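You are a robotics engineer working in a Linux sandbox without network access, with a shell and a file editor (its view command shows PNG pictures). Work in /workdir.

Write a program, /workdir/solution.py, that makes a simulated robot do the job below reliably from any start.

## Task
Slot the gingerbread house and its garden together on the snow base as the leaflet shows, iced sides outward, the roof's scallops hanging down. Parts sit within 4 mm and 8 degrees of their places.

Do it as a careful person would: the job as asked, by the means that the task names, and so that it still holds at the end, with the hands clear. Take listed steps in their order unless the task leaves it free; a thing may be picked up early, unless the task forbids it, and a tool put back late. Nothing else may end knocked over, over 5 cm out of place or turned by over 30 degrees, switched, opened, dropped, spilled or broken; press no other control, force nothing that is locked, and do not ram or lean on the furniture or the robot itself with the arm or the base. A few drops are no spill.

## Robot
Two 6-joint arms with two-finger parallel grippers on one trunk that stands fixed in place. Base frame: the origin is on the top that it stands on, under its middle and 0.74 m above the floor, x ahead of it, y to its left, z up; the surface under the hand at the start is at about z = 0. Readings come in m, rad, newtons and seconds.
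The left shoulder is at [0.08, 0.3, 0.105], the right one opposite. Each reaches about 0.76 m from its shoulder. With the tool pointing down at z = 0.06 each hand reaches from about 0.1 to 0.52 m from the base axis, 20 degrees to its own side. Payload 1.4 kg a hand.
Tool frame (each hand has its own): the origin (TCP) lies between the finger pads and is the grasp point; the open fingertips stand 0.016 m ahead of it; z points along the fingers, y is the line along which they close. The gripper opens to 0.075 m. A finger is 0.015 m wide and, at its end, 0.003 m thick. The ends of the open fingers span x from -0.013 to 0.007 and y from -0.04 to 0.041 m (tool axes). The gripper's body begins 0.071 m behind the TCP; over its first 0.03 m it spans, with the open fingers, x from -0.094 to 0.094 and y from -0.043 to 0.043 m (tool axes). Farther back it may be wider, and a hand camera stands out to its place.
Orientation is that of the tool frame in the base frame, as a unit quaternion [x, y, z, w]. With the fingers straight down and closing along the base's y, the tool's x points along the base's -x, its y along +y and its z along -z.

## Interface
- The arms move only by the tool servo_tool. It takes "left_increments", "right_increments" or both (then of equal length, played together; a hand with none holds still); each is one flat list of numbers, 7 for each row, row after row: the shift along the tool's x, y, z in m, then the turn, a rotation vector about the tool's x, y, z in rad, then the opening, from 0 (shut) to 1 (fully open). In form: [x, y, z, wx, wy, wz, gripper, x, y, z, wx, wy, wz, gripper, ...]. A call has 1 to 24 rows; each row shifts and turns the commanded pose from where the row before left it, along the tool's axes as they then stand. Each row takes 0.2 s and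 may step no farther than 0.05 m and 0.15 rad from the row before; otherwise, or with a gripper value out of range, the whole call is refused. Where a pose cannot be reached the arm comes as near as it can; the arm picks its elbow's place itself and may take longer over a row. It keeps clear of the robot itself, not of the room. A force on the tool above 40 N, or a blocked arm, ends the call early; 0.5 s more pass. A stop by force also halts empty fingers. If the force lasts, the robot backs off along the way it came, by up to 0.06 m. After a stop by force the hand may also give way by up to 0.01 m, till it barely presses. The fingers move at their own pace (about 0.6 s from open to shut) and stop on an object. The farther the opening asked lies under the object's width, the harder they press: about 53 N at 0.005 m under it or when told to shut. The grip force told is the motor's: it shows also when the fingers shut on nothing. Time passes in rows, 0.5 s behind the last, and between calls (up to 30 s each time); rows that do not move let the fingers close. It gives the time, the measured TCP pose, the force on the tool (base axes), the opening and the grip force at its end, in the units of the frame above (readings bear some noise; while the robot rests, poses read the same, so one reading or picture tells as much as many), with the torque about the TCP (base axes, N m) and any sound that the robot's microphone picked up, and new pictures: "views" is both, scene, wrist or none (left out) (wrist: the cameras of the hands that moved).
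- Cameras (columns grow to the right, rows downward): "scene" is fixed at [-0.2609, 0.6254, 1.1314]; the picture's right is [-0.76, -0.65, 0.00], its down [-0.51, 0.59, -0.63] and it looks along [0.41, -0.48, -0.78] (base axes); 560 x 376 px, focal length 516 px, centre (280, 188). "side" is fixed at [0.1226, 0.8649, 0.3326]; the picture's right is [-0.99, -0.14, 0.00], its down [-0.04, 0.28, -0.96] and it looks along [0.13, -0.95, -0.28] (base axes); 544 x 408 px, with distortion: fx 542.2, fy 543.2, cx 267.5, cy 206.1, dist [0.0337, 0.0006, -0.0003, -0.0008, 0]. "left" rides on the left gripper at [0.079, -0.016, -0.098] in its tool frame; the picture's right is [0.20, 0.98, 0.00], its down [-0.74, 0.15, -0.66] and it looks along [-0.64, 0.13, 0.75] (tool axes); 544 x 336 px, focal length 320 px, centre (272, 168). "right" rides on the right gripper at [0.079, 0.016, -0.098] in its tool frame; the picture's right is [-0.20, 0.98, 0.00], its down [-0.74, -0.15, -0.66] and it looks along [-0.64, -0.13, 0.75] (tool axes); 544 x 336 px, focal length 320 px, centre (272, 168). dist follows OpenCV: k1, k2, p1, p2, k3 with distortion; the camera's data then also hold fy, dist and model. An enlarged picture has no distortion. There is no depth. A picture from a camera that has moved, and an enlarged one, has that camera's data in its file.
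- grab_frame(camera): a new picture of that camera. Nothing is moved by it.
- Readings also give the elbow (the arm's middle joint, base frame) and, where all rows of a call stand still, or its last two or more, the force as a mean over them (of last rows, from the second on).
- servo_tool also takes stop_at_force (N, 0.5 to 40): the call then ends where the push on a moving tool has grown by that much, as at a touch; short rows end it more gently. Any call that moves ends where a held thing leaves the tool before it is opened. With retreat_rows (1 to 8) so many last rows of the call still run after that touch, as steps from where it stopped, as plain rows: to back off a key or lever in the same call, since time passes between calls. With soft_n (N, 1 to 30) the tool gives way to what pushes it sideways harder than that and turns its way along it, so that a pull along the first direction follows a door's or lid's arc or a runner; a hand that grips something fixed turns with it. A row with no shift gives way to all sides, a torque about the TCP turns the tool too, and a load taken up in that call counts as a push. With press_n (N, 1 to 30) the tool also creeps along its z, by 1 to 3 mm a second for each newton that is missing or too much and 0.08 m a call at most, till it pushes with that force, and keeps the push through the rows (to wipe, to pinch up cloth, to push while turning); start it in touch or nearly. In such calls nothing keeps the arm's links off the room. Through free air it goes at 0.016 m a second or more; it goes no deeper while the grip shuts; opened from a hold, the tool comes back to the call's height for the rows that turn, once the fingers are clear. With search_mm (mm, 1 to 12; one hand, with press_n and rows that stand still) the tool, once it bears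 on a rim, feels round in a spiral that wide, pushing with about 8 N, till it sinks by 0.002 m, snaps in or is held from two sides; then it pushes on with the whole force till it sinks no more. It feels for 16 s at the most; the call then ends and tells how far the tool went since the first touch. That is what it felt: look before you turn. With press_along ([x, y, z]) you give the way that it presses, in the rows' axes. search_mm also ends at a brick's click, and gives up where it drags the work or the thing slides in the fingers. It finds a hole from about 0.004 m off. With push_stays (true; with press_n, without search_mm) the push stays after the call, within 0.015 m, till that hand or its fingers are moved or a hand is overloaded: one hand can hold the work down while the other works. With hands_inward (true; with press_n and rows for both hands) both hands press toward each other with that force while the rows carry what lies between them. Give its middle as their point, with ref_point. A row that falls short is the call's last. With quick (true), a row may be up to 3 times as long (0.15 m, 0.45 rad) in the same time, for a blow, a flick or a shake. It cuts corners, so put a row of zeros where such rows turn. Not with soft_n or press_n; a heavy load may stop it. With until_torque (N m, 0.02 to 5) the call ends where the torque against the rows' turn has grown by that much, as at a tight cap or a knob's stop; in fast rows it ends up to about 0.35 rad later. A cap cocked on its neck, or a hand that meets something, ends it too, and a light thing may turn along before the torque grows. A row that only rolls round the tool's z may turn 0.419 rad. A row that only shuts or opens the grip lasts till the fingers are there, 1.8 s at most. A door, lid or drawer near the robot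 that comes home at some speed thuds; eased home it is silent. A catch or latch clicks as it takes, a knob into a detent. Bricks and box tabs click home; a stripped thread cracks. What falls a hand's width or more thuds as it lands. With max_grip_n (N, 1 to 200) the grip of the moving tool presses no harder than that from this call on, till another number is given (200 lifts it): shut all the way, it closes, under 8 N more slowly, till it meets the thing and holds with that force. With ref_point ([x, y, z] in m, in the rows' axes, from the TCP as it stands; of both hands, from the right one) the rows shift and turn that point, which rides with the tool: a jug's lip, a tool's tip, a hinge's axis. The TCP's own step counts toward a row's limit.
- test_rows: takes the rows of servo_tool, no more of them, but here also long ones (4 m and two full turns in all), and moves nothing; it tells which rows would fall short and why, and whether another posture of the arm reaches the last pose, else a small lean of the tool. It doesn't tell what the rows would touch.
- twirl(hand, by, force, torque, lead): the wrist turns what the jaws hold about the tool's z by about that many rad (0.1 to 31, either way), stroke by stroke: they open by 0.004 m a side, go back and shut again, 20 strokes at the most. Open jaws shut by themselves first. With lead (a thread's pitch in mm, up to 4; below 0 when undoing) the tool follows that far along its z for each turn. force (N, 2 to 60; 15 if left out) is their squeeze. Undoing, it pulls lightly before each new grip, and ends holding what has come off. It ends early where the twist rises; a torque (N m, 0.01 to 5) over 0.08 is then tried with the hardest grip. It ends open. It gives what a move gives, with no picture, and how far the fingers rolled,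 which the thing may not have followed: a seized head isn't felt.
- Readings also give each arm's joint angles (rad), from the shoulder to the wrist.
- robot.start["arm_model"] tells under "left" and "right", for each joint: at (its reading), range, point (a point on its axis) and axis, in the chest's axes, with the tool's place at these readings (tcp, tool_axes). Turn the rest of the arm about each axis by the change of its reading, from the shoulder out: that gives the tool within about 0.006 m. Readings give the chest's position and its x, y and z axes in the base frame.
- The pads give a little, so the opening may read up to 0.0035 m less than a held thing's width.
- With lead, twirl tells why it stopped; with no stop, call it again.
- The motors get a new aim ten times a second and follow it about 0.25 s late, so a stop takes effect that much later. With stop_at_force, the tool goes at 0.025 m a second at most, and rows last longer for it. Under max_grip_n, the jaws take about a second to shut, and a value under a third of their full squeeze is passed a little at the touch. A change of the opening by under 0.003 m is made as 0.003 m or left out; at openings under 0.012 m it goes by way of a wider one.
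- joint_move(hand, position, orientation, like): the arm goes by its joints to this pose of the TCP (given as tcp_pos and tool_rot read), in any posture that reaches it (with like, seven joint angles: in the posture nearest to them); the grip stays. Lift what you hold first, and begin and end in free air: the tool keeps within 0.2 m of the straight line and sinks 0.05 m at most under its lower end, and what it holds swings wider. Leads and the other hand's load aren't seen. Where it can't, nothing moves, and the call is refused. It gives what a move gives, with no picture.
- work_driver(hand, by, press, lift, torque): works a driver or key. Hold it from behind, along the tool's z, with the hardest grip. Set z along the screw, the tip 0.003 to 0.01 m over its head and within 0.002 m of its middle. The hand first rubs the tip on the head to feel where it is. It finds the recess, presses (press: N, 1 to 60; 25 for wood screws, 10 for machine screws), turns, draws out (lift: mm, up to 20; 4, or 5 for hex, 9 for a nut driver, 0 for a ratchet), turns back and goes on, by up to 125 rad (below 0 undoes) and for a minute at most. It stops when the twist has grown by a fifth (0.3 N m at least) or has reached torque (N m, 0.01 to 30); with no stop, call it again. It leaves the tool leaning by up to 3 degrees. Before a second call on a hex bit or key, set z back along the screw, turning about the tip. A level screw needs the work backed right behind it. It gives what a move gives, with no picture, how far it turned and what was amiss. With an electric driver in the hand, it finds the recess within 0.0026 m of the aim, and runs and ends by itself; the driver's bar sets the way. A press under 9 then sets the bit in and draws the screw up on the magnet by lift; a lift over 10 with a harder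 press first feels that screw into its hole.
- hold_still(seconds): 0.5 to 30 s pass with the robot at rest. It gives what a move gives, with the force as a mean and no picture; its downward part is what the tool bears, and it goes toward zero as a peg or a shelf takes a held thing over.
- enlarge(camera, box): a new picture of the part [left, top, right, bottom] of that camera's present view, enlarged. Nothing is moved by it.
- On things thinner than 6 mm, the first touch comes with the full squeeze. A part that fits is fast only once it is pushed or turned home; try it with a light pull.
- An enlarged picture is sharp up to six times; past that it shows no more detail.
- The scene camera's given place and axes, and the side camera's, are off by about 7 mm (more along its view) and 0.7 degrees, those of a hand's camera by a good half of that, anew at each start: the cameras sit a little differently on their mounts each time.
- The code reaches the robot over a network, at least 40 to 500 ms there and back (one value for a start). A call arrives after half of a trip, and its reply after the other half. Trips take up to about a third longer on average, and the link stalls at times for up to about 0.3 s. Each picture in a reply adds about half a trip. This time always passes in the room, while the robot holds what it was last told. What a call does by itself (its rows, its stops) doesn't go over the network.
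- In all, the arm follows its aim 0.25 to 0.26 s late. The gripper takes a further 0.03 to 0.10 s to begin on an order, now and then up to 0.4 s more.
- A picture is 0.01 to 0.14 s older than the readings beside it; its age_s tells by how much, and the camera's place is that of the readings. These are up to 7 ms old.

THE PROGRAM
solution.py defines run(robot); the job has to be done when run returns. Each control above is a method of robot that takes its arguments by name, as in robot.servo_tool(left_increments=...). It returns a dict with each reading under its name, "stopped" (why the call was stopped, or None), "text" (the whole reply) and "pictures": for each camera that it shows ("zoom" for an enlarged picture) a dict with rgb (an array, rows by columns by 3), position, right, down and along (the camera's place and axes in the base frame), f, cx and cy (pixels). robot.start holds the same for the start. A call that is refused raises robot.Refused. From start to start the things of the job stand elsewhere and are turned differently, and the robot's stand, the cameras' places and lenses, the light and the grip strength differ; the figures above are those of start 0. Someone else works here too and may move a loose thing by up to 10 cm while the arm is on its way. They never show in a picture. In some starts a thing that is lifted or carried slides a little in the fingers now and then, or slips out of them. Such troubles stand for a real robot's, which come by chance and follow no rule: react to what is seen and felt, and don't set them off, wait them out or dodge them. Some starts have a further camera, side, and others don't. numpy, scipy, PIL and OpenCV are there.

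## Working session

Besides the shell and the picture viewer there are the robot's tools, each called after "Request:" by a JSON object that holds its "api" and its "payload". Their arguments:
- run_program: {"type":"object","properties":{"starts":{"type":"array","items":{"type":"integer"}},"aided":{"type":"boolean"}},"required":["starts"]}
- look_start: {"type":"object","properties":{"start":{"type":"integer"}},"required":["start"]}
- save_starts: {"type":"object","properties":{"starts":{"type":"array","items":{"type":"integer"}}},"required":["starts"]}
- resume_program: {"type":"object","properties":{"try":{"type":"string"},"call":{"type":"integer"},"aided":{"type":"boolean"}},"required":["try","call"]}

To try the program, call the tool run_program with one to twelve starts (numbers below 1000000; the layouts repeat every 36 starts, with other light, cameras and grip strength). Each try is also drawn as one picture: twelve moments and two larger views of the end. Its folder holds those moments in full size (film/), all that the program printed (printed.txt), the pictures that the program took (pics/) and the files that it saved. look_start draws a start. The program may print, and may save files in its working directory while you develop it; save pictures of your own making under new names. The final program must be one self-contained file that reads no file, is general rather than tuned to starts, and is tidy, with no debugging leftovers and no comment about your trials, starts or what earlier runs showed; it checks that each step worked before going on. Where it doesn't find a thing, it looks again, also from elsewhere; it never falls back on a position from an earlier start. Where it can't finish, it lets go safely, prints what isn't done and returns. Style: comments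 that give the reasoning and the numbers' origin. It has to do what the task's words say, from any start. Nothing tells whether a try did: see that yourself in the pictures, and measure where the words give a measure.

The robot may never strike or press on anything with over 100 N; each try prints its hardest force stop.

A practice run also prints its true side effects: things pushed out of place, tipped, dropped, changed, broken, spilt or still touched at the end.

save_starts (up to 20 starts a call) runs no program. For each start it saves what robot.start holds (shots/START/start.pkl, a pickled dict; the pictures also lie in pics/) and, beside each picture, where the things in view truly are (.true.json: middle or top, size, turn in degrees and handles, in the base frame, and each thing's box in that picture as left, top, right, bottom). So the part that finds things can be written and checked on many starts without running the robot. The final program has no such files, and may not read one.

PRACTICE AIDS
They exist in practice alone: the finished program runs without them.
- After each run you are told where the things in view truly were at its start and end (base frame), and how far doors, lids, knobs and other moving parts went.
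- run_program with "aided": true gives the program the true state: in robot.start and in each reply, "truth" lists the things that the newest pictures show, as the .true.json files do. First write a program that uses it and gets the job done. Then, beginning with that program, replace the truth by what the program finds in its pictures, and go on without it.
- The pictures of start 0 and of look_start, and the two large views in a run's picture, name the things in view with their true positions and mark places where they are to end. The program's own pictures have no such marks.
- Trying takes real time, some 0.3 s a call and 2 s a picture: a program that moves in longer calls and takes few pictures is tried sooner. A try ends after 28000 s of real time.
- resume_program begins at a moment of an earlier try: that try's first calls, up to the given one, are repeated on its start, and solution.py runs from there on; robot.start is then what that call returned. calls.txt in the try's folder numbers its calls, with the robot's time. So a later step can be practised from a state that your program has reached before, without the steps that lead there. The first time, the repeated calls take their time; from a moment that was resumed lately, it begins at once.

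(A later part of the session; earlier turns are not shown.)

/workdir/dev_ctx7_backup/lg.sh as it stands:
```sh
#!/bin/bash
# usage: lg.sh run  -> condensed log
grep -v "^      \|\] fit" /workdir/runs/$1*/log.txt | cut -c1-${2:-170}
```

```bash
cd /workdir/dev; cat vision.py
```

```text
from shape import *
#--
# ---------------------------------------------------------------------------------------------------------------
# Seeing: a model's edges are fitted to a picture's, and its colours are voted on.
# ---------------------------------------------------------------------------------------------------------------
SEEN = 0.45  # a fit is believed from this share of edges on; chance gives up to about 0.35


class Thing:
    """A shape at a pose in the kit's frame. A rough thing only hides others; its edges are not fitted."""

    def __init__(self, name, shape, T=None, rough=False):
        self.name, self.shape, self.rough = name, shape, rough
        self.T = np.eye(4) if T is None else T


class View:
    """A picture. Its camera sits at `eye` on the thing `mount`."""

    def __init__(self, picture, mount, eye=np.eye(4)):
        self.mount, self.eye, self.rgb = mount, eye, picture['rgb']
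        self.f, self.c = picture['f'], np.array([picture['cx'], picture['cy']]) - 0.5
        self.size = np.array(self.rgb.shape[1::-1])
        if picture.get('dist') is not None:
            lens = np.array([[self.f, 0, self.c[0]], [0, picture.get('fy', self.f), self.c[1]], [0, 0, 1]])
            self.rgb = cv2.undistort(self.rgb, lens, np.array(picture['dist']), None, lens * [[1] * 3, [1, self.f / lens[1, 1], 1], [1] * 3])
        self.log = np.log(self.rgb.astype(np.float32) + 12)

    @property
    def T(self):
        return self.mount.T @ self.eye

    def fix(self):
        """Takes the camera off its mount, so that the picture stays good when the arm has gone on."""
        self.mount, self.eye = Thing('camera', None, self.T), np.eye(4)
        return self

    def project(self, points):
        p = move(inv(self.T), points)
        return p[..., :2] / np.maximum(p[..., 2:], 1e-4) * self.f + self.c, p[..., 2]

    def rays(self, pixels):
        d = np.concatenate([(pixels - self.c) / self.f, np.ones_like(pixels[..., :1])], -1)
        return d @ self.T[:3, :3].T

    def sample(self, pixels, blur=0.0):
        image = cv2.GaussianBlur(self.log, (0, 0), blur) if blur else self.log
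        return cv2.remap(image, pixels.astype(np.float32), None, cv2.INTER_LINEAR, borderMode=cv2.BORDER_REPLICATE)


def camera_pose(picture):
    return pose(Rot.from_matrix(np.array([picture['right'], picture['down'], picture['along']]).T).as_matrix(),
                picture['position'])


class Caster:
    """Tells for any pixels of a view which thing is seen there, how far off and in about what colour."""

    def __init__(self, view, things):
        self.view = view
        eye = inv(view.T)
        quads, colours, owners, unknown = [], [], [], []
        for k, thing in enumerate(things):
            shape = thing.shape
            up = shape.normals @ thing.T[2, :3]
            quads.append(move(eye @ thing.T, shape.quads))
            # The light comes from above: upright faces get about 0.6 of the brightness of level ones.
            colours.append(LOG_COLOUR[shape.materials] + np.log(0.6 + 0.4 * np.sqrt(np.maximum(up, 0)) + 0.15 * np.minimum(up, 0))[:, None])
            owners.append(np.full(len(up), k))
            unknown.append(shape.materials == UNKNOWN)
        q = np.concatenate(quads)
        normal = np.cross(q[:, 2] - q[:, 0], q[:, 3] - q[:, 1])
        offset = np.einsum('ij,ij->i', normal, q[:, 0])
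        ahead = q[..., 2] > 1e-3
        px = q[..., :2] / np.maximum(q[..., 2:], 1e-3) * view.f + view.c
        low = np.where(ahead.all(1)[:, None], px.min(1), -1e9)
        high = np.where(ahead.all(1)[:, None], px.max(1), 1e9)
        keep = (offset < -1e-14) & ahead.any(1) & (high > -20).all(1) & (low < view.size + 20).all(1)
        q, self.low, self.high = q[keep], low[keep], high[keep]
        self.planes = np.concatenate([np.cross(np.roll(q, -1, 1), q), (normal[keep] / offset[keep, None])[:, None]], 1)
        self.colours = np.vstack([np.concatenate(colours)[keep], LOG_COLOUR[MATERIALS.index('table')]])
        self.owners = np.append(np.concatenate(owners)[keep], -1)
        self.unknown = np.append(np.concatenate(unknown)[keep], False)

    def cast(self, pixels):
        """Face (-1 for none) and depth for each pixel. Pixels are taken tile by tile, with the faces near the tile."""
        flat = pixels.reshape(-1, 2)
        rays = np.c_[(flat - self.view.c) / self.view.f, np.ones(len(flat))]
        face, depth = np.full(len(flat), -1), np.full(len(flat), 9.0)
        tile = (np.floor(flat / 40) @ (1, 1000)).astype(int)
        order = np.argsort(tile, kind='stable')
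        for group in np.split(order, np.nonzero(np.diff(tile[order]))[0] + 1) if len(flat) else []:
            near = np.nonzero((self.high >= flat[group].min(0)).all(1) & (self.low <= flat[group].max(0)).all(1))[0]
            if len(near):
                d = (self.planes[near].reshape(-1, 3) @ rays[group].T).reshape(len(near), 5, -1)
                nearness = np.where(d[:, :4].min(1) >= -1e-13, d[:, 4], 0)
                best, value = nearness.argmax(0), nearness.max(0)
                face[group] = np.where(value > 0, near[best], -1)
                depth[group] = 1 / np.maximum(value, 1 / 9)
        return face.reshape(pixels.shape[:-1]), depth.reshape(pixels.shape[:-1])


class Probes:
    """Points on the visible edges. Across each, the colours that the model predicts are slid along the picture's;
    `score` holds how well they agree at each offset. Comparing logarithms less their mean drops light and colour cast."""
    STEP, HALF = 0.5, 7

    def __init__(self, view, things, reach, scale=1.0, dense=(), most=500):
        self.view, self.scale = view, scale
        caster = Caster(view, things)
        points, along, owner = self.edge_points(view, things, scale, dense)
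        px, z = view.project(points)
        keep = (z > 0.02) & (px > 4 * scale).all(1) & (px < view.size - 1 - 4 * scale).all(1)
        points, along, owner, px, z = points[keep], along[keep], owner[keep], px[keep], z[keep]
        tangent = view.project(points + 1e-4 * along)[0] - px
        normal = tangent[:, ::-1] * (1, -1) / np.maximum(np.linalg.norm(tangent, axis=1), 1e-12)[:, None]
        depth = caster.cast(px[:, None] + normal[:, None] * np.array([-0.02, 0.02])[:, None])[1]
        seen = np.nonzero(depth.min(1) > z - 0.0012)[0]
        special = np.isin(owner[seen], [k for k, thing in enumerate(things) if thing in dense])
        seen = np.concatenate([part[np.linspace(0, len(part) - 1, min(most, len(part))).astype(int)]
                               for part in (seen[special], seen[~special])])
        points, owner, px, normal = points[seen], owner[seen], px[seen], normal[seen]

        fine = (np.arange(-2 * self.HALF - 5, 2 * self.HALF + 5) + 0.5) * self.STEP * scale / 2
        faces = caster.cast(px[:, None] + normal[:, None] * fine[:, None])[0]
        blur = np.exp(-0.5 * ((fine - np.arange(-self.HALF, self.HALF + 1)[:, None] * self.STEP * scale) / (0.75 * scale)) ** 2)
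        # Light is blurred before the camera's gamma of 2.2, so the brighter side of an edge spreads.
        template = np.log((blur / blur.sum(1)[:, None]) @ np.exp(2.2 * caster.colours[faces])) / 2.2
        template = self.emphasise(template - template.mean(1, keepdims=True))
        strength = np.sqrt((template ** 2).sum(2).mean(1))
        keep = (strength > 0.03) & ~caster.unknown[faces].any(1)
        self.owner, self.px, self.normal = owner[keep], px[keep], normal[keep]
        template, strength = template[keep], strength[keep]
        self.things = things
        self.local = points[keep]
        for k in np.unique(self.owner):
            self.local[self.owner == k] = move(inv(things[k].T), self.local[self.owner == k])

        self.count = int(np.ceil(reach / (self.STEP * scale)))
        self.offsets = np.arange(-self.count, self.count + 1) * self.STEP * scale
        self.score = np.zeros((len(self.px), len(self.offsets)))
        if len(self.px):
            s = np.arange(-self.count - self.HALF, self.count + self.HALF + 1) * self.STEP * scale
            line = self.px[:, None] + self.normal[:, None] * s[:, None]
            aside = self.normal[:, None, ::-1] * (1, -1) * scale
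            seen = sum(view.sample(line + k * aside, 0.5 * scale if scale > 1 else 0) for k in (-1, 0, 1)) / 3
            window = np.lib.stride_tricks.sliding_window_view(self.emphasise(seen), 2 * self.HALF + 1, axis=1)
            window = window - window.mean(3, keepdims=True)
            norms = [np.sqrt((part ** 2).sum(2).mean(1))[:, None] + 1e-9 for part in (template[..., :1], template[..., 1:])]
            products = np.einsum('ndcw,nwc->ndc', window, template) / window.shape[3]
            bright, hue = products[..., 0] / norms[0], products[..., 1:].sum(2) / norms[1]
            # A shadow may turn the step in brightness round. That is forgiven where the hue tells the sides apart, but
            # then the hue's step has to be there. An edge far fainter than the model's, or than the grain, counts little.
            hued = np.minimum(norms[1] / 0.15, 1)
            energy = (window ** 2).sum(2).mean(2) - hued * np.minimum(bright, 0) ** 2 + (0.02 + 0.2 * strength[:, None]) ** 2
            self.score = np.hypot(np.maximum(bright, 0), np.maximum(hue, 0)) / np.sqrt(energy)
            self.score *= 1 - 0.6 * hued * np.clip(1 - 2 * hue / norms[1], 0, 1)

    @staticmethod
    def emphasise(log_rgb):
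        """Brightness and two axes of hue. Shade changes brightness more than hue, so brightness gets half the weight."""
        return log_rgb @ np.array([[0.29, 0.71, 0.41], [0.29, 0, -0.82], [0.29, -0.71, 0.41]])

    @staticmethod
    def edge_points(view, things, scale, dense):
        points, along, owner = [np.zeros((0, 3))], [np.zeros((0, 3))], [np.zeros(0, int)]
        for k, thing in enumerate(things):
            shape = thing.shape
            if thing.rough or not len(shape.edges):
                continue
            sight = move(inv(thing.T), view.T[:3, 3]) - shape.edges.mean(1)
            distance = np.linalg.norm(sight, axis=1)
            facing = np.einsum('esk,ek->es', shape.sides, sight) / distance[:, None]
            flat = np.einsum('ek,ek->e', shape.sides[:, 0], shape.sides[:, 1]) > 0.999
            shown = np.choose(shape.kinds, [facing.max(1) > np.where(flat, 0.25, 0.01), facing.prod(1) < 0, facing.min(1) > 0.2])
            a, d = shape.edges[shown, 0], np.diff(shape.edges[shown], axis=1)[:, 0]
            length = np.linalg.norm(np.cross(d, sight[shown]), axis=1) / distance[shown] ** 2 * view.f
            n = np.where(length > 2 * scale, np.ceil(length / ((3 if thing in dense else 6) * scale)), 0).astype(int)
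            edge = np.repeat(np.arange(len(n)), n)
            share = (np.arange(n.sum()) - np.repeat(np.cumsum(n) - n, n) + 0.5) / n[edge]
            points.append(move(thing.T, a[edge] + share[:, None] * d[edge]))
            along.append(d[edge] / np.linalg.norm(d[edge], axis=1)[:, None] @ thing.T[:3, :3].T)
            owner.append(np.full(len(edge), k))
        return np.concatenate(points), np.concatenate(along), np.concatenate(owner)

    def linearise(self, free):
        """Where the points now lie along their lines, and how that changes with a small move of each free thing."""
        world = np.empty_like(self.local)
        for k in np.unique(self.owner):
            world[self.owner == k] = move(self.things[k].T, self.local[self.owner == k])
        view = self.view
        px, z = view.project(world)
        gradient = np.c_[self.normal * view.f, -np.einsum('ij,ij->i', self.normal, px - view.c)] / z[:, None]
        gradient = gradient @ view.T[:3, :3].T
        J = np.zeros((len(px), 6 * len(free)))
        for k, thing in enumerate(free):
            rows = np.ones(len(px), bool) if thing is view.mount else \
                self.owner == (self.things.index(thing) if thing in self.things else -1)
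            g = gradient[rows] @ thing.T[:3, :3] * (-1 if thing is view.mount else 1)
            J[rows, 6 * k:6 * k + 6] = np.c_[g, np.cross(move(inv(thing.T), world[rows]), g)]
        return np.einsum('ij,ij->i', self.normal, px - self.px), J

    def peaks(self, at, spread):
        """For each point the best match near `at`: its offset and its score."""
        s = self.score
        is_peak = np.zeros(s.shape, bool)
        is_peak[:, 1:-1] = (s[:, 1:-1] >= s[:, :-2]) & (s[:, 1:-1] > s[:, 2:])
        merit = is_peak * s ** 4 / (1 + ((self.offsets - at[:, None]) / spread) ** 2)
        best = np.clip(merit.argmax(1), 1, s.shape[1] - 2)
        rows = np.arange(len(s))
        a, b, c = s[rows, best - 1], s[rows, best], s[rows, best + 1]
        shift = np.clip(0.5 * (a - c) / np.minimum(a - 2 * b + c, -1e-9), -0.5, 0.5)
        return self.offsets[best] + shift * self.STEP * self.scale, b * is_peak[rows, best]


class Tie:
    """What is known beforehand: `thing` lies at T in the frame of `base` (None: the kit's), give or take
    `spread` (m and rad, along and about the axes of the frame `about`, given in the thing's own)."""

    def __init__(self, thing, base, T, spread, about=np.eye(4)):
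        self.thing, self.base, self.T, self.about = thing, base, T, about
        self.weight = np.diag(1 / np.array(spread)) if np.ndim(spread) == 1 else np.linalg.inv(np.linalg.cholesky(spread))

    def linearise(self, free):
        expected = (self.T if self.base is None else self.base.T @ self.T) @ self.about
        frame = self.thing.T @ self.about
        J = np.zeros((6, 6 * len(free)))
        for k, thing in enumerate(free):
            if thing is self.thing or thing is self.base:
                J[:, 6 * k:6 * k + 6] = adjoint(inv(frame) @ thing.T) * (1 if thing is self.thing else -1)
        return self.weight @ twist(inv(expected) @ frame), self.weight @ J


class Fit:
    """Moves the things and cameras that have ties till the model's edges lie on the pictures' edges.
    `scenes` pairs each view with the things that it may show."""

    def __init__(self, scenes, ties):
        self.scenes, self.ties, self.free = scenes, ties, [tie.thing for tie in ties]
        self.random = np.random.default_rng(0)
        self.probes, self.covariance = [], None

    def prior(self):
        terms = [tie.linearise(self.free) for tie in self.ties]
        return np.concatenate([t[0] for t in terms]), np.vstack([t[1] for t in terms])

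    def step(self, change):
        for k, thing in enumerate(self.free):
            thing.T = thing.T @ screw(change[6 * k:6 * k + 6])

    def probe(self, reaches):
        self.probes = [Probes(view, things, max(reach, 5), max(1.0, reach / 12), self.free)
                       for (view, things), reach in zip(self.scenes, reaches)]

    def search(self, rounds=5, tries=600):
        """Draws poses from the prior and narrows in on those whose edges score best, to get past false minima."""
        r, P = self.prior()
        covariance = np.linalg.inv(P.T @ P)
        lines = [(p, *p.linearise(self.free)) for p in self.probes if len(p.px)]
        mean = np.zeros(len(covariance))
        best = mean
        for k in range(rounds):
            draws = mean + self.random.standard_normal((tries, len(mean))) @ np.linalg.cholesky(covariance).T
            draws[0] = best
            total = -1.5 * ((r + draws @ P.T) ** 2).sum(1)
            for p, at, J in lines:
                width = max(1, 2 * (rounds - k) - 1)
                table = cv2.blur(cv2.dilate(p.score ** 4, np.ones((1, width))), (width, 1))
                index = np.clip(np.rint((at + draws @ J.T) / (p.STEP * p.scale)).astype(int) + p.count, 0, 2 * p.count)
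                total += table[np.arange(len(at)), index].sum(1)
            elite = draws[np.argsort(-total)[:tries // 15]]
            best, mean = elite[0], elite.mean(0)
            covariance = 0.15 * covariance + np.cov(elite.T)
        self.step(best)

    def descend(self, spreads):
        for spread in spreads:
            r, P = self.prior()
            H, g = P.T @ P, P.T @ r
            for p in self.probes:
                if len(p.px):
                    at, J = p.linearise(self.free)
                    found, score = p.peaks(at, spread * p.scale)
                    # Neighbouring points share their errors, so each counts as good to a whole pixel only.
                    w = score ** 4 / (1 + ((found - at) / (spread * p.scale)) ** 2) ** 2 / p.scale ** 2
                    H += J.T @ (J * w[:, None])
                    g += J.T @ (w * (at - found))
            self.covariance = np.linalg.inv(H)
            self.step(-self.covariance @ g)

    def run(self):
        """Goes from coarse to fine, beginning with as many pixels as the ties leave the edges free to be off."""
        self.probe(np.zeros(len(self.scenes)))
        P = self.prior()[1]
        covariance = np.linalg.inv(P.T @ P)
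        slopes = [p.linearise(self.free)[1] for p in self.probes]
        reaches = np.array([np.percentile(np.sqrt(np.sum(J @ covariance * J, 1)), 90) if len(J) else 0 for J in slopes])
        reaches = np.minimum(2.5 * reaches, 60)
        while reaches.max() > 6:
            self.probe(reaches)
            self.search()
            self.descend((2.5, 2, 1.5, 1.2))
            reaches /= 2.5
            if reaches.max() <= 6:
                self.probe(reaches)
        self.descend((2, 1.5, 1, 0.8, 0.7, 0.7))
        return self

    def support(self, thing=None, view=None):
        """What share of the points in sight on the thing (None: on all that is not free) lies on an edge in the
        pictures. Five more points count as misses, since a handful proves nothing."""
        good = [np.zeros(5)]
        for p in self.probes:
            if len(p.px) and view in (None, p.view):
                at = p.linearise([])[0]
                found, score = p.peaks(at, 1.0)
                mine = np.array([t is thing if thing else t not in self.free for t in p.things])[p.owner]
                good.append(((score > 0.65) & (np.abs(found - at) < 1.2))[mine])
        return np.concatenate(good).mean()

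    def spread(self, thing):
        """The covariance of a free thing's pose."""
        k = 6 * self.free.index(thing)
        return self.covariance[k:k + 6, k:k + 6]


def fit_part(scenes, focus, ties=()):
    """A fit in which one part matters, whose tie is `focus`. If few of its edges are found, it is sought again four
    times as far afield. That finds chance likenesses too, so it has to do clearly better."""
    ties, results = [focus, *ties], []
    before = [tie.thing.T for tie in ties]
    for _ in range(2):
        fit = Fit(scenes, ties).run()
        share = fit.support(focus.thing)
        if share > 0.55 and not results or results and share > max(SEEN, results[0][1] + 0.15):
            return fit, share
        results.append((fit, share, [tie.thing.T for tie in ties]))
        focus.weight = focus.weight / 4
        for tie, T in zip(ties, before):
            tie.thing.T = T
    fit, share, poses = results[0]
    for tie, T in zip(ties, poses):
        tie.thing.T = T
    return fit, share


class Glance:
    """A picture beside what the model expects in it, to tell by colour what else is there. It works on every other pixel."""

    def __init__(self, view, things):
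        self.view, caster = view, Caster(view, things)
        pixels = np.stack(np.meshgrid(*(np.arange(0.0, n - 1, 2) for n in view.size)), -1)
        faces, depth = caster.cast(pixels)
        hidden = cv2.dilate(caster.unknown[faces].astype(np.uint8), np.ones((5, 5))) > 0
        self.depth = np.where(hidden, 0, depth)
        seen, self.expected = Probes.emphasise(view.sample(pixels, 0.7)), Probes.emphasise(caster.colours[faces])
        # The kit, or the table where little of the kit shows, gives the light's brightness and cast.
        known = ~hidden & ((faces >= 0) | (((faces >= 0) & ~hidden).mean() < 0.08))
        self.seen = seen - (np.median((seen - self.expected)[known], axis=0) if known.any() else 0)
        # The model may be a pixel or two off.
        self.misfit = np.min([self.distance(self.seen, np.roll(self.expected, (i, j), (0, 1))) for i in (-1, 1) for j in (-1, 1)], 0)

    @staticmethod
    def distance(seen, colour):
        """A squared distance of colours. Shade and gloss change a colour's brightness and purity much, its hue little."""
        hue, brighter = colour[..., 1:] @ (1, 1j) + 1e-6, (seen - colour)[..., 0]
        off = (seen - colour)[..., 1:] @ (1, 1j) * np.abs(hue) / hue
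        return (brighter / np.where(brighter > 0, 0.45, 0.7)) ** 2 + (off.real / (0.13 + 0.12 * np.abs(hue))) ** 2 + (off.imag / 0.06) ** 2

    def votes(self, spots, poses):
        """For each pose of a shape's spots: the sum of votes (1: it looks like the shape, -1: like what else would be
        there) and their weight, which is about 1 for a shape in full view against another colour."""
        points, normals, materials = spots
        world = move(poses, points)
        px, z = self.view.project(world)
        column, row = np.moveaxis(np.rint(np.clip(px, -2, self.view.size) / 2).astype(int), -1, 0)
        inside = (row >= 0) & (row < len(self.depth)) & (column >= 0) & (column < self.depth.shape[1]) & (z > 0.03)
        pixel = row * inside, column * inside
        sight = self.view.T[:3, 3] - world
        facing = (normals @ np.swapaxes(poses[..., :3, :3], -1, -2) * sight).sum(-1) / np.linalg.norm(sight, axis=-1)
        matt, glossy = (Probes.emphasise(np.log(0.8 * np.exp(LOG_COLOUR[materials]) + white)) for white in (0, 40))
        weight = 4 * np.maximum(facing, 0) * (inside & (z < self.depth[pixel] + 0.004))
        weight *= np.minimum(self.distance(self.expected[pixel], matt) / 3, 1)
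        own = np.minimum(self.distance(self.seen[pixel], matt), self.distance(self.seen[pixel], glossy))
        return (weight * np.tanh((np.minimum(self.misfit[pixel], 9) - own) / 3)).mean(-1), weight.mean(-1)


def vote(glances, spots, poses):
    """The mean vote of several pictures. A vote of 0 counts with them, so that a glimpse doesn't decide."""
    votes, weight = np.sum([glance.votes(spots, poses) for glance in glances], 0)
    return votes / (weight + 1)
```

```bash
cd /workdir/dev; cat kin.py shape.py; cat off.py sh.py lg.sh; cat /tmp/t3.py /tmp/t4.py /tmp/t5.py
```

```text
import cv2
import numpy as np
from scipy.spatial.transform import Rotation as Rot
#--
# ---------------------------------------------------------------------------------------------------------------
# Poses (4 x 4 matrices, also in stacks) and the arm's kinematics. The link lengths are those of arm_model.
# ---------------------------------------------------------------------------------------------------------------
SIDE = {'left': 1, 'right': -1}
DOWN = np.diag([-1.0, 1.0, -1.0, 1.0])  # the tool pointing down and closing along y
LOW = np.array([-2.583, -1.536, 0.035, -1.536, 0.035, -2.059])
HIGH = np.array([3.019, 2.059, 3.054, 1.536, 3.107, 2.059])
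UPPER_ARM, FOREARM, WRIST, HAND = 0.264, np.array([0.245, 0, 0.06]), 0.074, np.array([-0.044, 0, -0.1663])


def shift(x, y=None, z=None):
    p = np.asarray(x if y is None else (x, y, z), float)
    T = np.tile(np.eye(4), p.shape[:-1] + (1, 1))
    T[..., :3, 3] = p
    return T


def turn(axis, angle):
    """A turn about x (0), y (1) or z (2)."""
    T = np.tile(np.eye(4), np.shape(angle) + (1, 1))
    i, j = (axis + 1) % 3, (axis + 2) % 3
    T[..., i, i] = T[..., j, j] = np.cos(angle)
    T[..., j, i] = np.sin(angle)
    T[..., i, j] = -T[..., j, i]
    return T


def pose(R, p=(0, 0, 0)):
    T = shift(p)
    T[:3, :3] = R
    return T


def inv(T):
    out = np.array(T)
    out[..., :3, :3] = np.swapaxes(T[..., :3, :3], -1, -2)
    out[..., :3, 3:] = -out[..., :3, :3] @ T[..., :3, 3:]
    return out


def move(T, points):
    moved = np.asarray(points, float) @ np.swapaxes(T[..., :3, :3], -1, -2)
    return moved + (T[..., :3, 3] if np.ndim(points) == 1 else T[..., None, :3, 3])


def screw(v):
    """The pose for a shift v[:3] and a rotation vector v[3:]."""
    return pose(cv2.Rodrigues(np.array(v[3:], float))[0], v[:3])


def twist(T):
    return np.concatenate([T[:3, 3], Rot.from_matrix(T[:3, :3]).as_rotvec()])


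def adjoint(T):
    R = T[:3, :3]
    return np.block([[R, np.cross(T[:3, 3], R.T).T], [np.zeros((3, 3)), R]])


def about(point, T):
    """The turn T, made about a point."""
    return shift(point) @ T @ shift(-np.asarray(point))


def between(A, B, count):
    """Poses after A up to B, on a straight line and turning evenly."""
    step = twist(inv(A) @ B)
    return np.array([A @ screw(step * k / count) for k in range(1, count + 1)])


def links(hand, q):
    """The frames of the six joints and of the tool, in the robot's frame."""
    s, q = SIDE[hand], np.moveaxis(np.asarray(q, float), -1, 0)
    frames = [shift(0.06, 0.3 * s, 0.105) @ turn(2, -s * q[0])]
    for step in (shift(0.02, 0, 0) @ turn(1, q[1]), shift(0, 0, UPPER_ARM) @ turn(1, q[2] - np.pi / 2),
                 shift(FOREARM) @ turn(1, q[3] - np.pi / 2), shift(0, 0, -WRIST) @ turn(0, s * (q[4] - np.pi / 2)),
                 turn(2, s * q[5]), shift(HAND) @ DOWN):
        frames.append(frames[-1] @ step)
    return np.stack(frames, -3)


def joint_axes(hand, frames):
    s = SIDE[hand]
    return frames[range(6), :3, (2, 1, 1, 1, 0, 2)] * np.array([-s, 1, 1, 1, s, s])[:, None]


def inverse_kinematics(hand, T):
    """Joint angles for tool poses in the robot's frame, with the elbow up; nan where the arm is too short."""
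    s, R = SIDE[hand], (T @ DOWN)[..., :3, :3]
    wrist = T[..., :3, 3] - R @ HAND - (0.06, 0.3 * s, 0.105)
    azimuth = np.arctan2(wrist[..., 1], wrist[..., 0])
    M = turn(2, -azimuth)[..., :3, :3] @ R
    pitch, roll = np.arctan2(M[..., 0, 2], M[..., 2, 2]), np.arctan2(M[..., 1, 0], M[..., 1, 1])
    out = np.hypot(wrist[..., 0], wrist[..., 1]) - 0.02 + WRIST * np.sin(pitch)
    up = wrist[..., 2] + WRIST * np.cos(pitch)
    reach = np.hypot(out, up)
    cosine = (reach ** 2 + UPPER_ARM ** 2 - FOREARM @ FOREARM) / (2 * reach * UPPER_ARM)
    q2 = np.arctan2(out, up) - np.arccos(np.where(np.abs(cosine) <= 1, cosine, np.nan))
    q3 = np.arctan2(FOREARM[2], FOREARM[0]) + np.pi / 2 - q2 - np.arctan2(up - UPPER_ARM * np.cos(q2), out - UPPER_ARM * np.sin(q2))
    return np.stack([-s * azimuth, q2, q3, pitch + np.pi - q2 - q3,
                     np.pi / 2 - s * np.arcsin(np.clip(M[..., 1, 2], -1, 1)), s * roll], -1)


def slack(q):
    """How far the joints are from their nearest stop. A nearly straight elbow counts as one, as it is weak."""
    room = np.minimum((np.minimum(q - LOW, HIGH - q)).min(-1), q[..., 2] - 0.55)
    return np.nan_to_num(room, nan=-1.0)
from kin import *
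#--
# Colours (sRGB, as seen in good light) by which the two sides of an edge are told apart.
COLOURS = dict(ginger=(165, 88, 45), icing=(240, 228, 215), snow=(245, 232, 220), rim=(165, 185, 200), dot=(135, 85, 75),
               wood=(215, 165, 105), mat=(130, 150, 175), table=(180, 160, 145), red=(170, 52, 50), cocoa=(105, 57, 39),
               green=(85, 140, 45), hollow=(90, 82, 74), finger=(62, 54, 52), paper=(225, 200, 185), unknown=(0, 0, 0))
MATERIALS = list(COLOURS)
LOG_COLOUR = np.log(np.array([COLOURS[m] for m in MATERIALS]) + 12.0)
UNKNOWN = MATERIALS.index('unknown')
SHARP, OUTLINE, INNER = range(3)  # an edge shows while either of its two faces is in sight, just one, or both


def rect(x0, x1, y0, y1):
    return np.array([(x0, y0), (x1, y0), (x1, y1), (x0, y1)], float)


def circle(x, y, r, n=12, a0=0.0, a1=None):
    a = a0 + np.arange(n) * 2 * np.pi / n if a1 is None else np.linspace(a0, a1, n)
    return np.c_[x + r * np.cos(a), y + r * np.sin(a)]


def mirrored(half):
    """An outline from its right half, which runs from the foot to the top."""
    half = np.array(half, float)
    return np.vstack([half, [(-x, y) for x, y in half[::-1] if x > 0]])


def area(loop):
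    return 0.5 * np.sum(loop[:, 0] * np.roll(loop[:, 1], -1) - loop[:, 1] * np.roll(loop[:, 0], -1))


def normals(loop):
    side = np.roll(loop, -1, 0) - loop
    return side[:, ::-1] * (1, -1) / np.linalg.norm(side, axis=1)[:, None]


def inset(loop, distance):
    after = normals(loop)
    before = np.roll(after, 1, 0)
    return loop - distance * (before + after) / (1 + (before * after).sum(1))[:, None]


def outside(loop, points):
    """The distance of points from an outline; below zero inside it."""
    side = np.roll(loop, -1, 0) - loop
    x, y = points[:, :1] - loop[:, 0], points[:, 1:] - loop[:, 1]
    share = np.clip((x * side[:, 0] + y * side[:, 1]) / (side ** 2).sum(1), 0, 1)
    crossings = ((y < 0) != (y < side[:, 1])) & ((x * side[:, 1] < y * side[:, 0]) == (side[:, 1] > 0))
    return np.hypot(x - share * side[:, 0], y - share * side[:, 1]).min(1) * (1 - 2 * (crossings.sum(1) % 2))


def trapezoids(loops):
    """Cuts an outline with holes into convex four-sided pieces, counter-clockwise."""
    a = np.vstack(loops)
    b = np.vstack([np.roll(loop, -1, 0) for loop in loops])
    levels = np.unique(np.round(a[:, 1], 6))
    spans = {}
    for y0, y1 in zip(levels, levels[1:]):
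        mid = (y0 + y1) / 2
        cut = np.nonzero((a[:, 1] < mid) != (b[:, 1] < mid))[0]
        cut = cut[np.argsort(a[cut, 0] + (mid - a[cut, 1]) / (b[cut, 1] - a[cut, 1]) * (b[cut, 0] - a[cut, 0]))]
        for pair in zip(cut[::2], cut[1::2]):
            runs = spans.setdefault(pair, [])
            if runs and runs[-1][1] == y0:
                runs[-1][1] = y1
            else:
                runs.append([y0, y1])

    def at(k, y):
        return a[k, 0] + (y - a[k, 1]) / (b[k, 1] - a[k, 1]) * (b[k, 0] - a[k, 0]), y
    return [np.array([at(i, y0), at(j, y0), at(j, y1), at(i, y1)]) for (i, j), runs in spans.items() for y0, y1 in runs]


class Shape:
    """Convex faces (for rays), edges (for fitting) and solids (for distances). Built in mm, kept in m."""

    def __init__(self):
        self.quads, self.materials, self.edges, self.sides, self.kinds, self.solids = [], [], [], [], [], []

    def face(self, corners, material):
        self.quads.append(np.array(corners, float) / 1000)
        self.materials.append(MATERIALS.index(material))

    def edge(self, a, b, n1, n2, kind=SHARP):
        """An edge between faces with the normals n1 and n2."""
        self.edges.append(np.array([a, b], float) / 1000)
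        self.sides.append([n1, n2])
        self.kinds.append(kind)

    def prism(self, loops, z0, z1, material, frame=np.eye(3), inside=None, edges=True, bevel=0.0):
        """The outline loops[0] less the holes loops[1:], from z0 to z1 along the frame's third axis."""
        loops = [np.array(loop, float) for loop in loops]
        loops = [loop if (area(loop) > 0) == (k == 0) else loop[::-1] for k, loop in enumerate(loops)]
        self.solids.append((loops[0] / 1000, z0 / 1000, z1 / 1000, frame))

        def lift(points, z):
            return np.c_[points, np.full(len(points), z)] @ frame.T
        for piece in trapezoids([inset(loop, bevel) for loop in loops]):
            self.face(lift(piece, z1), material)
            self.face(lift(piece[::-1], z0), material)
        for k, loop in enumerate(loops):
            out, up = lift(normals(loop), 0), frame[:, 2]
            low, high = lift(loop, z0 + bevel), lift(loop, z1 - bevel)
            bottom, top = lift(inset(loop, bevel), z0), lift(inset(loop, bevel), z1)
            for i in range(len(loop)):
                j = (i + 1) % len(loop)
                for a, b in ((bottom, low), (low, high), (high, top)) if bevel else ((low, high),):
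                    self.face([a[i], a[j], b[j], b[i]], inside if k and inside else material)
                if not edges:
                    continue
                self.edge(low[j], high[j], out[i], out[j], OUTLINE if out[i] @ out[j] > 0.8 else SHARP)
                for rim, cap, normal in ((low, bottom, -up), (high, top, up)):
                    self.edge((rim[i] + cap[i]) / 2, (rim[j] + cap[j]) / 2, normal, out[i], INNER if bevel else SHARP)
                    if bevel:
                        self.edge(rim[i], rim[j], out[i], (normal + out[i]) / 2 ** 0.5, OUTLINE)
                        self.edge(cap[i], cap[j], normal, (normal + out[i]) / 2 ** 0.5, OUTLINE)
        return self

    def box(self, x0, x1, y0, y1, z0, z1, material, edges=True):
        return self.prism([rect(x0, x1, y0, y1)], z0, z1, material, edges=edges)

    def loft(self, rings, material, crease=0.6):
        """A body through counter-clockwise rings that go up along z. Faces whose normals' product is over `crease` blend."""
        n = len(rings[0])
        outs = [np.tile((0.0, 0.0, -1.0), (n, 1))]
        for low, high in zip(rings, rings[1:]):
            out = np.cross(np.roll(low + high, -1, 0) - low - high, high - low)
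            outs.append(out / np.linalg.norm(out, axis=1)[:, None])
        outs.append(-outs[0])
        for k, ring in enumerate(rings):
            for i in range(n):
                j = (i + 1) % n
                if k or crease > -1:
                    self.edge(ring[i], ring[j], outs[k][i], outs[k + 1][i],
                              OUTLINE if outs[k][i] @ outs[k + 1][i] > crease else SHARP)
                if k:
                    self.face([rings[k - 1][i], rings[k - 1][j], ring[j], ring[i]], material)
                    self.edge(rings[k - 1][j], ring[j], outs[k][i], outs[k][j], OUTLINE)
        for ring in (rings[0][::-1], rings[-1]):
            for i in range(0, n, 2):
                self.face([ring.mean(0), ring[i], ring[i + 1], ring[(i + 2) % n]], material)
        return self

    def lathe(self, profile, material, n=16):
        """A round body about z from (radius, z) pairs that go upward."""
        self.solids.append((circle(0, 0, max(r for r, z in profile) / 1000, 12), 0, profile[-1][1] / 1000, np.eye(3)))
        return self.loft([np.c_[circle(0, 0, r, n), np.full(n, z)] for r, z in profile], material)

    def patch(self, loop, z, material, frame=np.eye(3)):
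        """A flat mark on a face."""
        corners = np.c_[loop, np.full(len(loop), z)] @ frame.T
        for piece in trapezoids([loop]):
            self.face(np.c_[piece, np.full(4, z)] @ frame.T, material)
        for a, b in zip(corners, np.roll(corners, -1, 0)):
            self.edge(a, b, frame[:, 2], frame[:, 2])
        return self

    def line(self, points, z, width, material, frame=np.eye(3), edges=True):
        """A piped or printed line on a face; it is fitted along its middle."""
        points = np.c_[points, np.full(len(points), z)] @ frame.T
            side = np.cross(frame[:, 2], b - a)
            side *= width / 2 / np.linalg.norm(side)
            self.face([a - side, b - side, b + side, a + side], material)
            if edges:
                self.edge(a, b, frame[:, 2], frame[:, 2])
        return self

    def done(self):
        self.quads, self.materials = np.array(self.quads), np.array(self.materials)
        self.edges, self.sides = np.reshape(self.edges, (-1, 2, 3)), np.reshape(self.sides, (-1, 2, 3))
        self.kinds = np.array(self.kinds, int)
        out = np.cross(self.quads[:, 2] - self.quads[:, 0], self.quads[:, 3] - self.quads[:, 1])
        self.normals = out / np.maximum(np.linalg.norm(out, axis=1), 1e-15)[:, None]
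        self.corners = np.unique(self.quads.reshape(-1, 3).round(5), axis=0)
        self.low, self.high = self.corners.min(0), self.corners.max(0)
        self.middle = (self.low + self.high) / 2
        return self

    def skin(self, spacing=0.007):
        """Points all over the surface, the corners among them."""
        grid = np.stack(np.meshgrid(*(np.linspace(a, b, int((b - a) / spacing) + 2) for a, b in zip(self.low, self.high))), -1)
        grid = grid.reshape(-1, 3)
        points = np.vstack([self.edges[:, 0], self.edges.mean(1), grid[self.distance(grid, 0.001) < 1e-5]])
        return points[np.unique(np.floor(points / spacing + 0.5), axis=0, return_index=True)[1]]

    def spots(self, count):
        """Points spread by chance over the outer faces, with their normals and materials."""
        random, q = np.random.default_rng(0), self.quads
        size = np.linalg.norm(np.cross(q[:, 2] - q[:, 0], q[:, 3] - q[:, 1]), axis=1)
        faces = random.choice(len(q), 2 * count, p=size / size.sum())
        u, v = random.uniform(0.1, 0.9, (2, len(faces), 1))
        points = (q[faces, 0] * u + q[faces, 1] * (1 - u)) * v + (q[faces, 3] * u + q[faces, 2] * (1 - u)) * (1 - v)
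        outer = (self.distance(points + 0.004 * self.normals[faces], 0.001) > 0).nonzero()[0][:count]
        return points[outer], self.normals[faces[outer]], self.materials[faces[outer]]

    def distance(self, points, within):
        """How far the points lie outside the solids; exact up to `within`, which may differ from point to point."""
        result = np.full(len(points), np.inf)
        for loop, z0, z1, frame in self.solids:
            p = points @ frame
            near = (np.maximum(np.r_[loop.min(0), z0] - p, p - np.r_[loop.max(0), z1]).max(1) < within).nonzero()[0]
            flat = np.maximum(outside(loop, p[near, :2]), 0)
            result[near] = np.minimum(result[near], np.hypot(flat, np.maximum(np.maximum(z0 - p[near, 2], p[near, 2] - z1), 0)))
        return result
# offline helper: a fake robot from a saved start
from dbg import *
class FakeRobot: pass
def fake(s):
    r=FakeRobot();r.start=pickle.load(open(f'/workdir/shots/{s}/start.pkl','rb'))
    c=Builder(r);c.locate(r.start['pictures']);return c
import dbg
from v import sheet
def refit(d,n):
    c,views,a,k=load(f'/workdir/runs/{d}/f{n:03d}.pkl',FakeRobot())
    return c,views,a,k
def wire(view,things,box,scale,only=None):
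    """crop with thin model edges"""
    x0,y0,x1,y1=box
    im=cv2.resize(np.ascontiguousarray(view.rgb[y0:y1,x0:x1,::-1]),None,fx=scale,fy=scale,interpolation=cv2.INTER_CUBIC)
    pts,al,ow=Probes.edge_points(view,things,.35,[])
    px,z=view.project(pts);ok=(px>(x0,y0)).all(1)&(px<(x1,y1)).all(1)&(z>.02);px=px[ok];z=z[ok]
    dep=Caster(view,things).cast(px[:,None]+np.array([[.03,.02],[-.03,-.02],[.02,-.03],[-.02,.03]]))[1].max(1)
    for q in px[dep>z-.0012]: cv2.circle(im,tuple(np.rint(((q-(x0,y0)+.5)*scale-.5)*16).astype(int)),10,(0,255,0),-1,cv2.LINE_AA,4)
    return im
import sys,cv2
from v import sheet
# usage: sh.py dir cols scale n1 n2 ...
d=sys.argv[1]
ims=[]
for n in sys.argv[4:]:
    im=cv2.imread(f'{d}/f{int(n):03d}.jpg' if n.isdigit() else f'{d}/{n}');cv2.putText(im,n,(4,20),0,.7,(0,255,255),2);ims.append(im)
sheet(ims,int(sys.argv[2]),'/tmp/a.png',float(sys.argv[3]))
#!/bin/bash
# usage: lg.sh rundir from to [extra grep -v pattern] -> condensed log between calls
awk -F'[][ ]' -v a=${2:-0} -v b=${3:-99999} '/^\[[0-9]/{n=$2} n>=a&&n<=b' /workdir/runs/$1*/log.txt | grep -v "^      \|\] fit\|CHECKP\|! next_leg\|> fill\|> deliver${4:+\|$4}" | sed -E 's/ +/ /g; s/\[ /[/g; s/ \]/]/g; s/ EMPTY//; s/^\[([0-9]+) [0-9]+\]/\1/' | cut -c1-150
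import sys; sys.path.insert(0,'/workdir/dev')
from off import *
FakeRobot.Refused=KeyError
c=fake(0)
for hand,arm in c.arms.items(): arm.q=PARKED[0].copy()
c.lost=[]
c.parts+= [Thing('chimney',SHAPES['chimney'],at(290,-421,10,30)@turn(1,np.pi/2)@shift(0,0,-.018)),Thing('gumdrop',SHAPES['gumdrop'],at(371,-233,9)),Thing('gumdrop',SHAPES['gumdrop'],at(486,-354,9))]
for p in c.places:
    for k in range(4):
        t=time.time();leg=c.next_leg(p,0)
        print(p.name,leg.arm.hand,show(leg.part.T),'->',leg.place.name,show(leg.place.T),'grasp',show(leg.grasp),'%.1fs'%(time.time()-t))
        leg.part.T=leg.end@inv(leg.grasp)
        if leg.place is p: p.part=leg.part;p.seen=leg.part.T;print('   holds',p.holds(leg.part));break
import sys; sys.path.insert(0,'/workdir/dev')
from off import *
d=sys.argv[1];ims=[]
for spec in sys.argv[3:]:
    n,v=map(int,spec.split(':'))
    c,views,a,k=refit(d,n);things=c.scenery();view=views[v];part=a[0].thing
    px=view.project(move(part.T,part.shape.corners))[0];m=(px.min(0)+px.max(0))/2;r=max(np.ptp(px,axis=0).max()*float(sys.argv[2]),20)
    box=[int(x) for x in (*np.maximum(m-r,0),*np.minimum(m+r,view.size))]
    im=wire(view,things,box,330/(2*r));im=np.pad(im,((0,340-im.shape[0]),(0,340-im.shape[1]),(0,0)));cv2.putText(im,spec,(4,20),0,.7,(0,255,255),2);ims.append(im)
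sheet(ims,4,'/tmp/a.png',1)
import sys,warnings; sys.path.insert(0,'/workdir/dev'); warnings.simplefilter('ignore')
from off import *
n,(c,)=load('/workdir/runs/050_start2/c_06.pkl',FakeRobot())
place=c.places[6];part=c.spares(place)[0];g=GRASPS['ridge'];things=c.fixtures(part)
print(show(part.T),g.poses.shape,show(c.stand.T))
for arm in c.arms.values():
    print(arm.hand,arm.errors[0]*1e3)
    R={}
    for name,T,rise in (('origin',part.T,.023),('goal',place.goal(),place.rise)):
        tools=T@g.poses
        q=arm.joints(np.stack([tools, arm.withdrawn(tools, g.back), shift(0, 0, rise) @ tools], -3))
        room=slack(q).min(-1);cost=grasp_costs(arm,tools,g.back,g.opening,rise,things);R[name]=room.max(0),cost.min(0),q,room
        print('  ',name,'reach',(room>0.05).sum(),'free',np.isfinite(cost).sum())
    both=np.minimum(R['origin'][0],R['goal'][0])
    for k in np.argsort(-both)[:200:25]: print('     ',show(g.poses[0,k]),'room %.2f %.2f cost %.1f %.1f'%(R['origin'][0][k],R['goal'][0][k],R['origin'][1][k],R['goal'][1][k]))
    ok=np.isfinite(R['goal'][1]);print('   goal grasps',{tuple(np.round(Rot.from_matrix(P[:3,:3]).as_euler('xyz',degrees=True)).astype(int).tolist()) for P in g.poses[0,ok]})
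    ok=np.isfinite(R['origin'][1]);print('   origin grasps',{tuple(np.round(Rot.from_matrix(P[:3,:3]).as_euler('xyz',degrees=True)).astype(int).tolist()) for P in g.poses[0,ok]})
```

```bash
cd /workdir; ls runs | tail -8; ls runs/050_start2 | grep -v "^f[0-9]" ; for s in 0 2 16; do grep "=====" runs/050_start$s/log.txt | tr '\n' ';' | sed 's/=====//g'; echo; done; nproc; free -g
```

```text
049_start11
049_start16
049_start2
049_start3
049_start7
050_start0
050_start16
050_start2
c_00.pkl
c_01.pkl
c_02.pkl
c_03.pkl
c_04.pkl
c_05.pkl
c_06.pkl
c_10.pkl
c_11.pkl
c_12.pkl
c_13.pkl
c_14.pkl
c_15.pkl
calls.pkl
calls.txt
film
film.png
log.txt
pics
printed.txt
solution.py
[41 62]  left wall;[141 332]  right wall;[186 408]  window gable;[298 596]  door gable;[400 785]  left roof;[2405 5905]  right roof;[2660 6434]  left stick;[2770 6655]  right stick;[2821 6741]  tree;[2876 6833]  man;[2932 6937]  left fence;[3166 7456]  right fence;[3235 7556]  left roof;[3235 7683]  right roof;[3254 7851]  left roof;[3254 7974]  right roof;
[41 62]  left wall;[112 271]  right wall;[163 365]  window gable;[238 506]  door gable;[295 606]  left roof;[341 685]  right roof;[395 793]  ridge;[679 1241]  left stick;[749 1401]  right stick;[749 1465]  tree;[801 1571]  man;[859 1680]  left fence;[904 1750]  right fence;[958 1830]  ridge;[958 1838]  left stick;[958 1912]  right stick;[978 2032]  ridge;[978 2039]  left stick;[978 2106]  right stick;
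[42 64]  left wall;[132 333]  right wall;[180 413]  window gable;[297 601]  door gable;[356 696]  left roof;[412 825]  right roof;[466 923]  ridge;[519 1005]  back gumdrop;[832 1455]  front gumdrop;[901 1544]  chimney;[952 1660]  left stick;[1148 2085]  right stick;[1148 2123]  tree;[1194 2238]  man;[1265 2360]  left fence;[2050 4193]  right fence;[2064 4267]  chimney;[2064 4276]  right stick;[2064 4304]  tree;[2064 4320]  man;[2064 4334]  left fence;[2064 4353]  right fence;[2080 4429]  chimney;[2080 4438]  right stick;[2080 4468]  tree;[2080 4484]  man;[2080 4500]  left fence;[2080 4520]  right fence;
2
               total        used        free      shared  buff/cache   available
Mem:               3           0           3           0           0           3
Swap:              0           0           0
```

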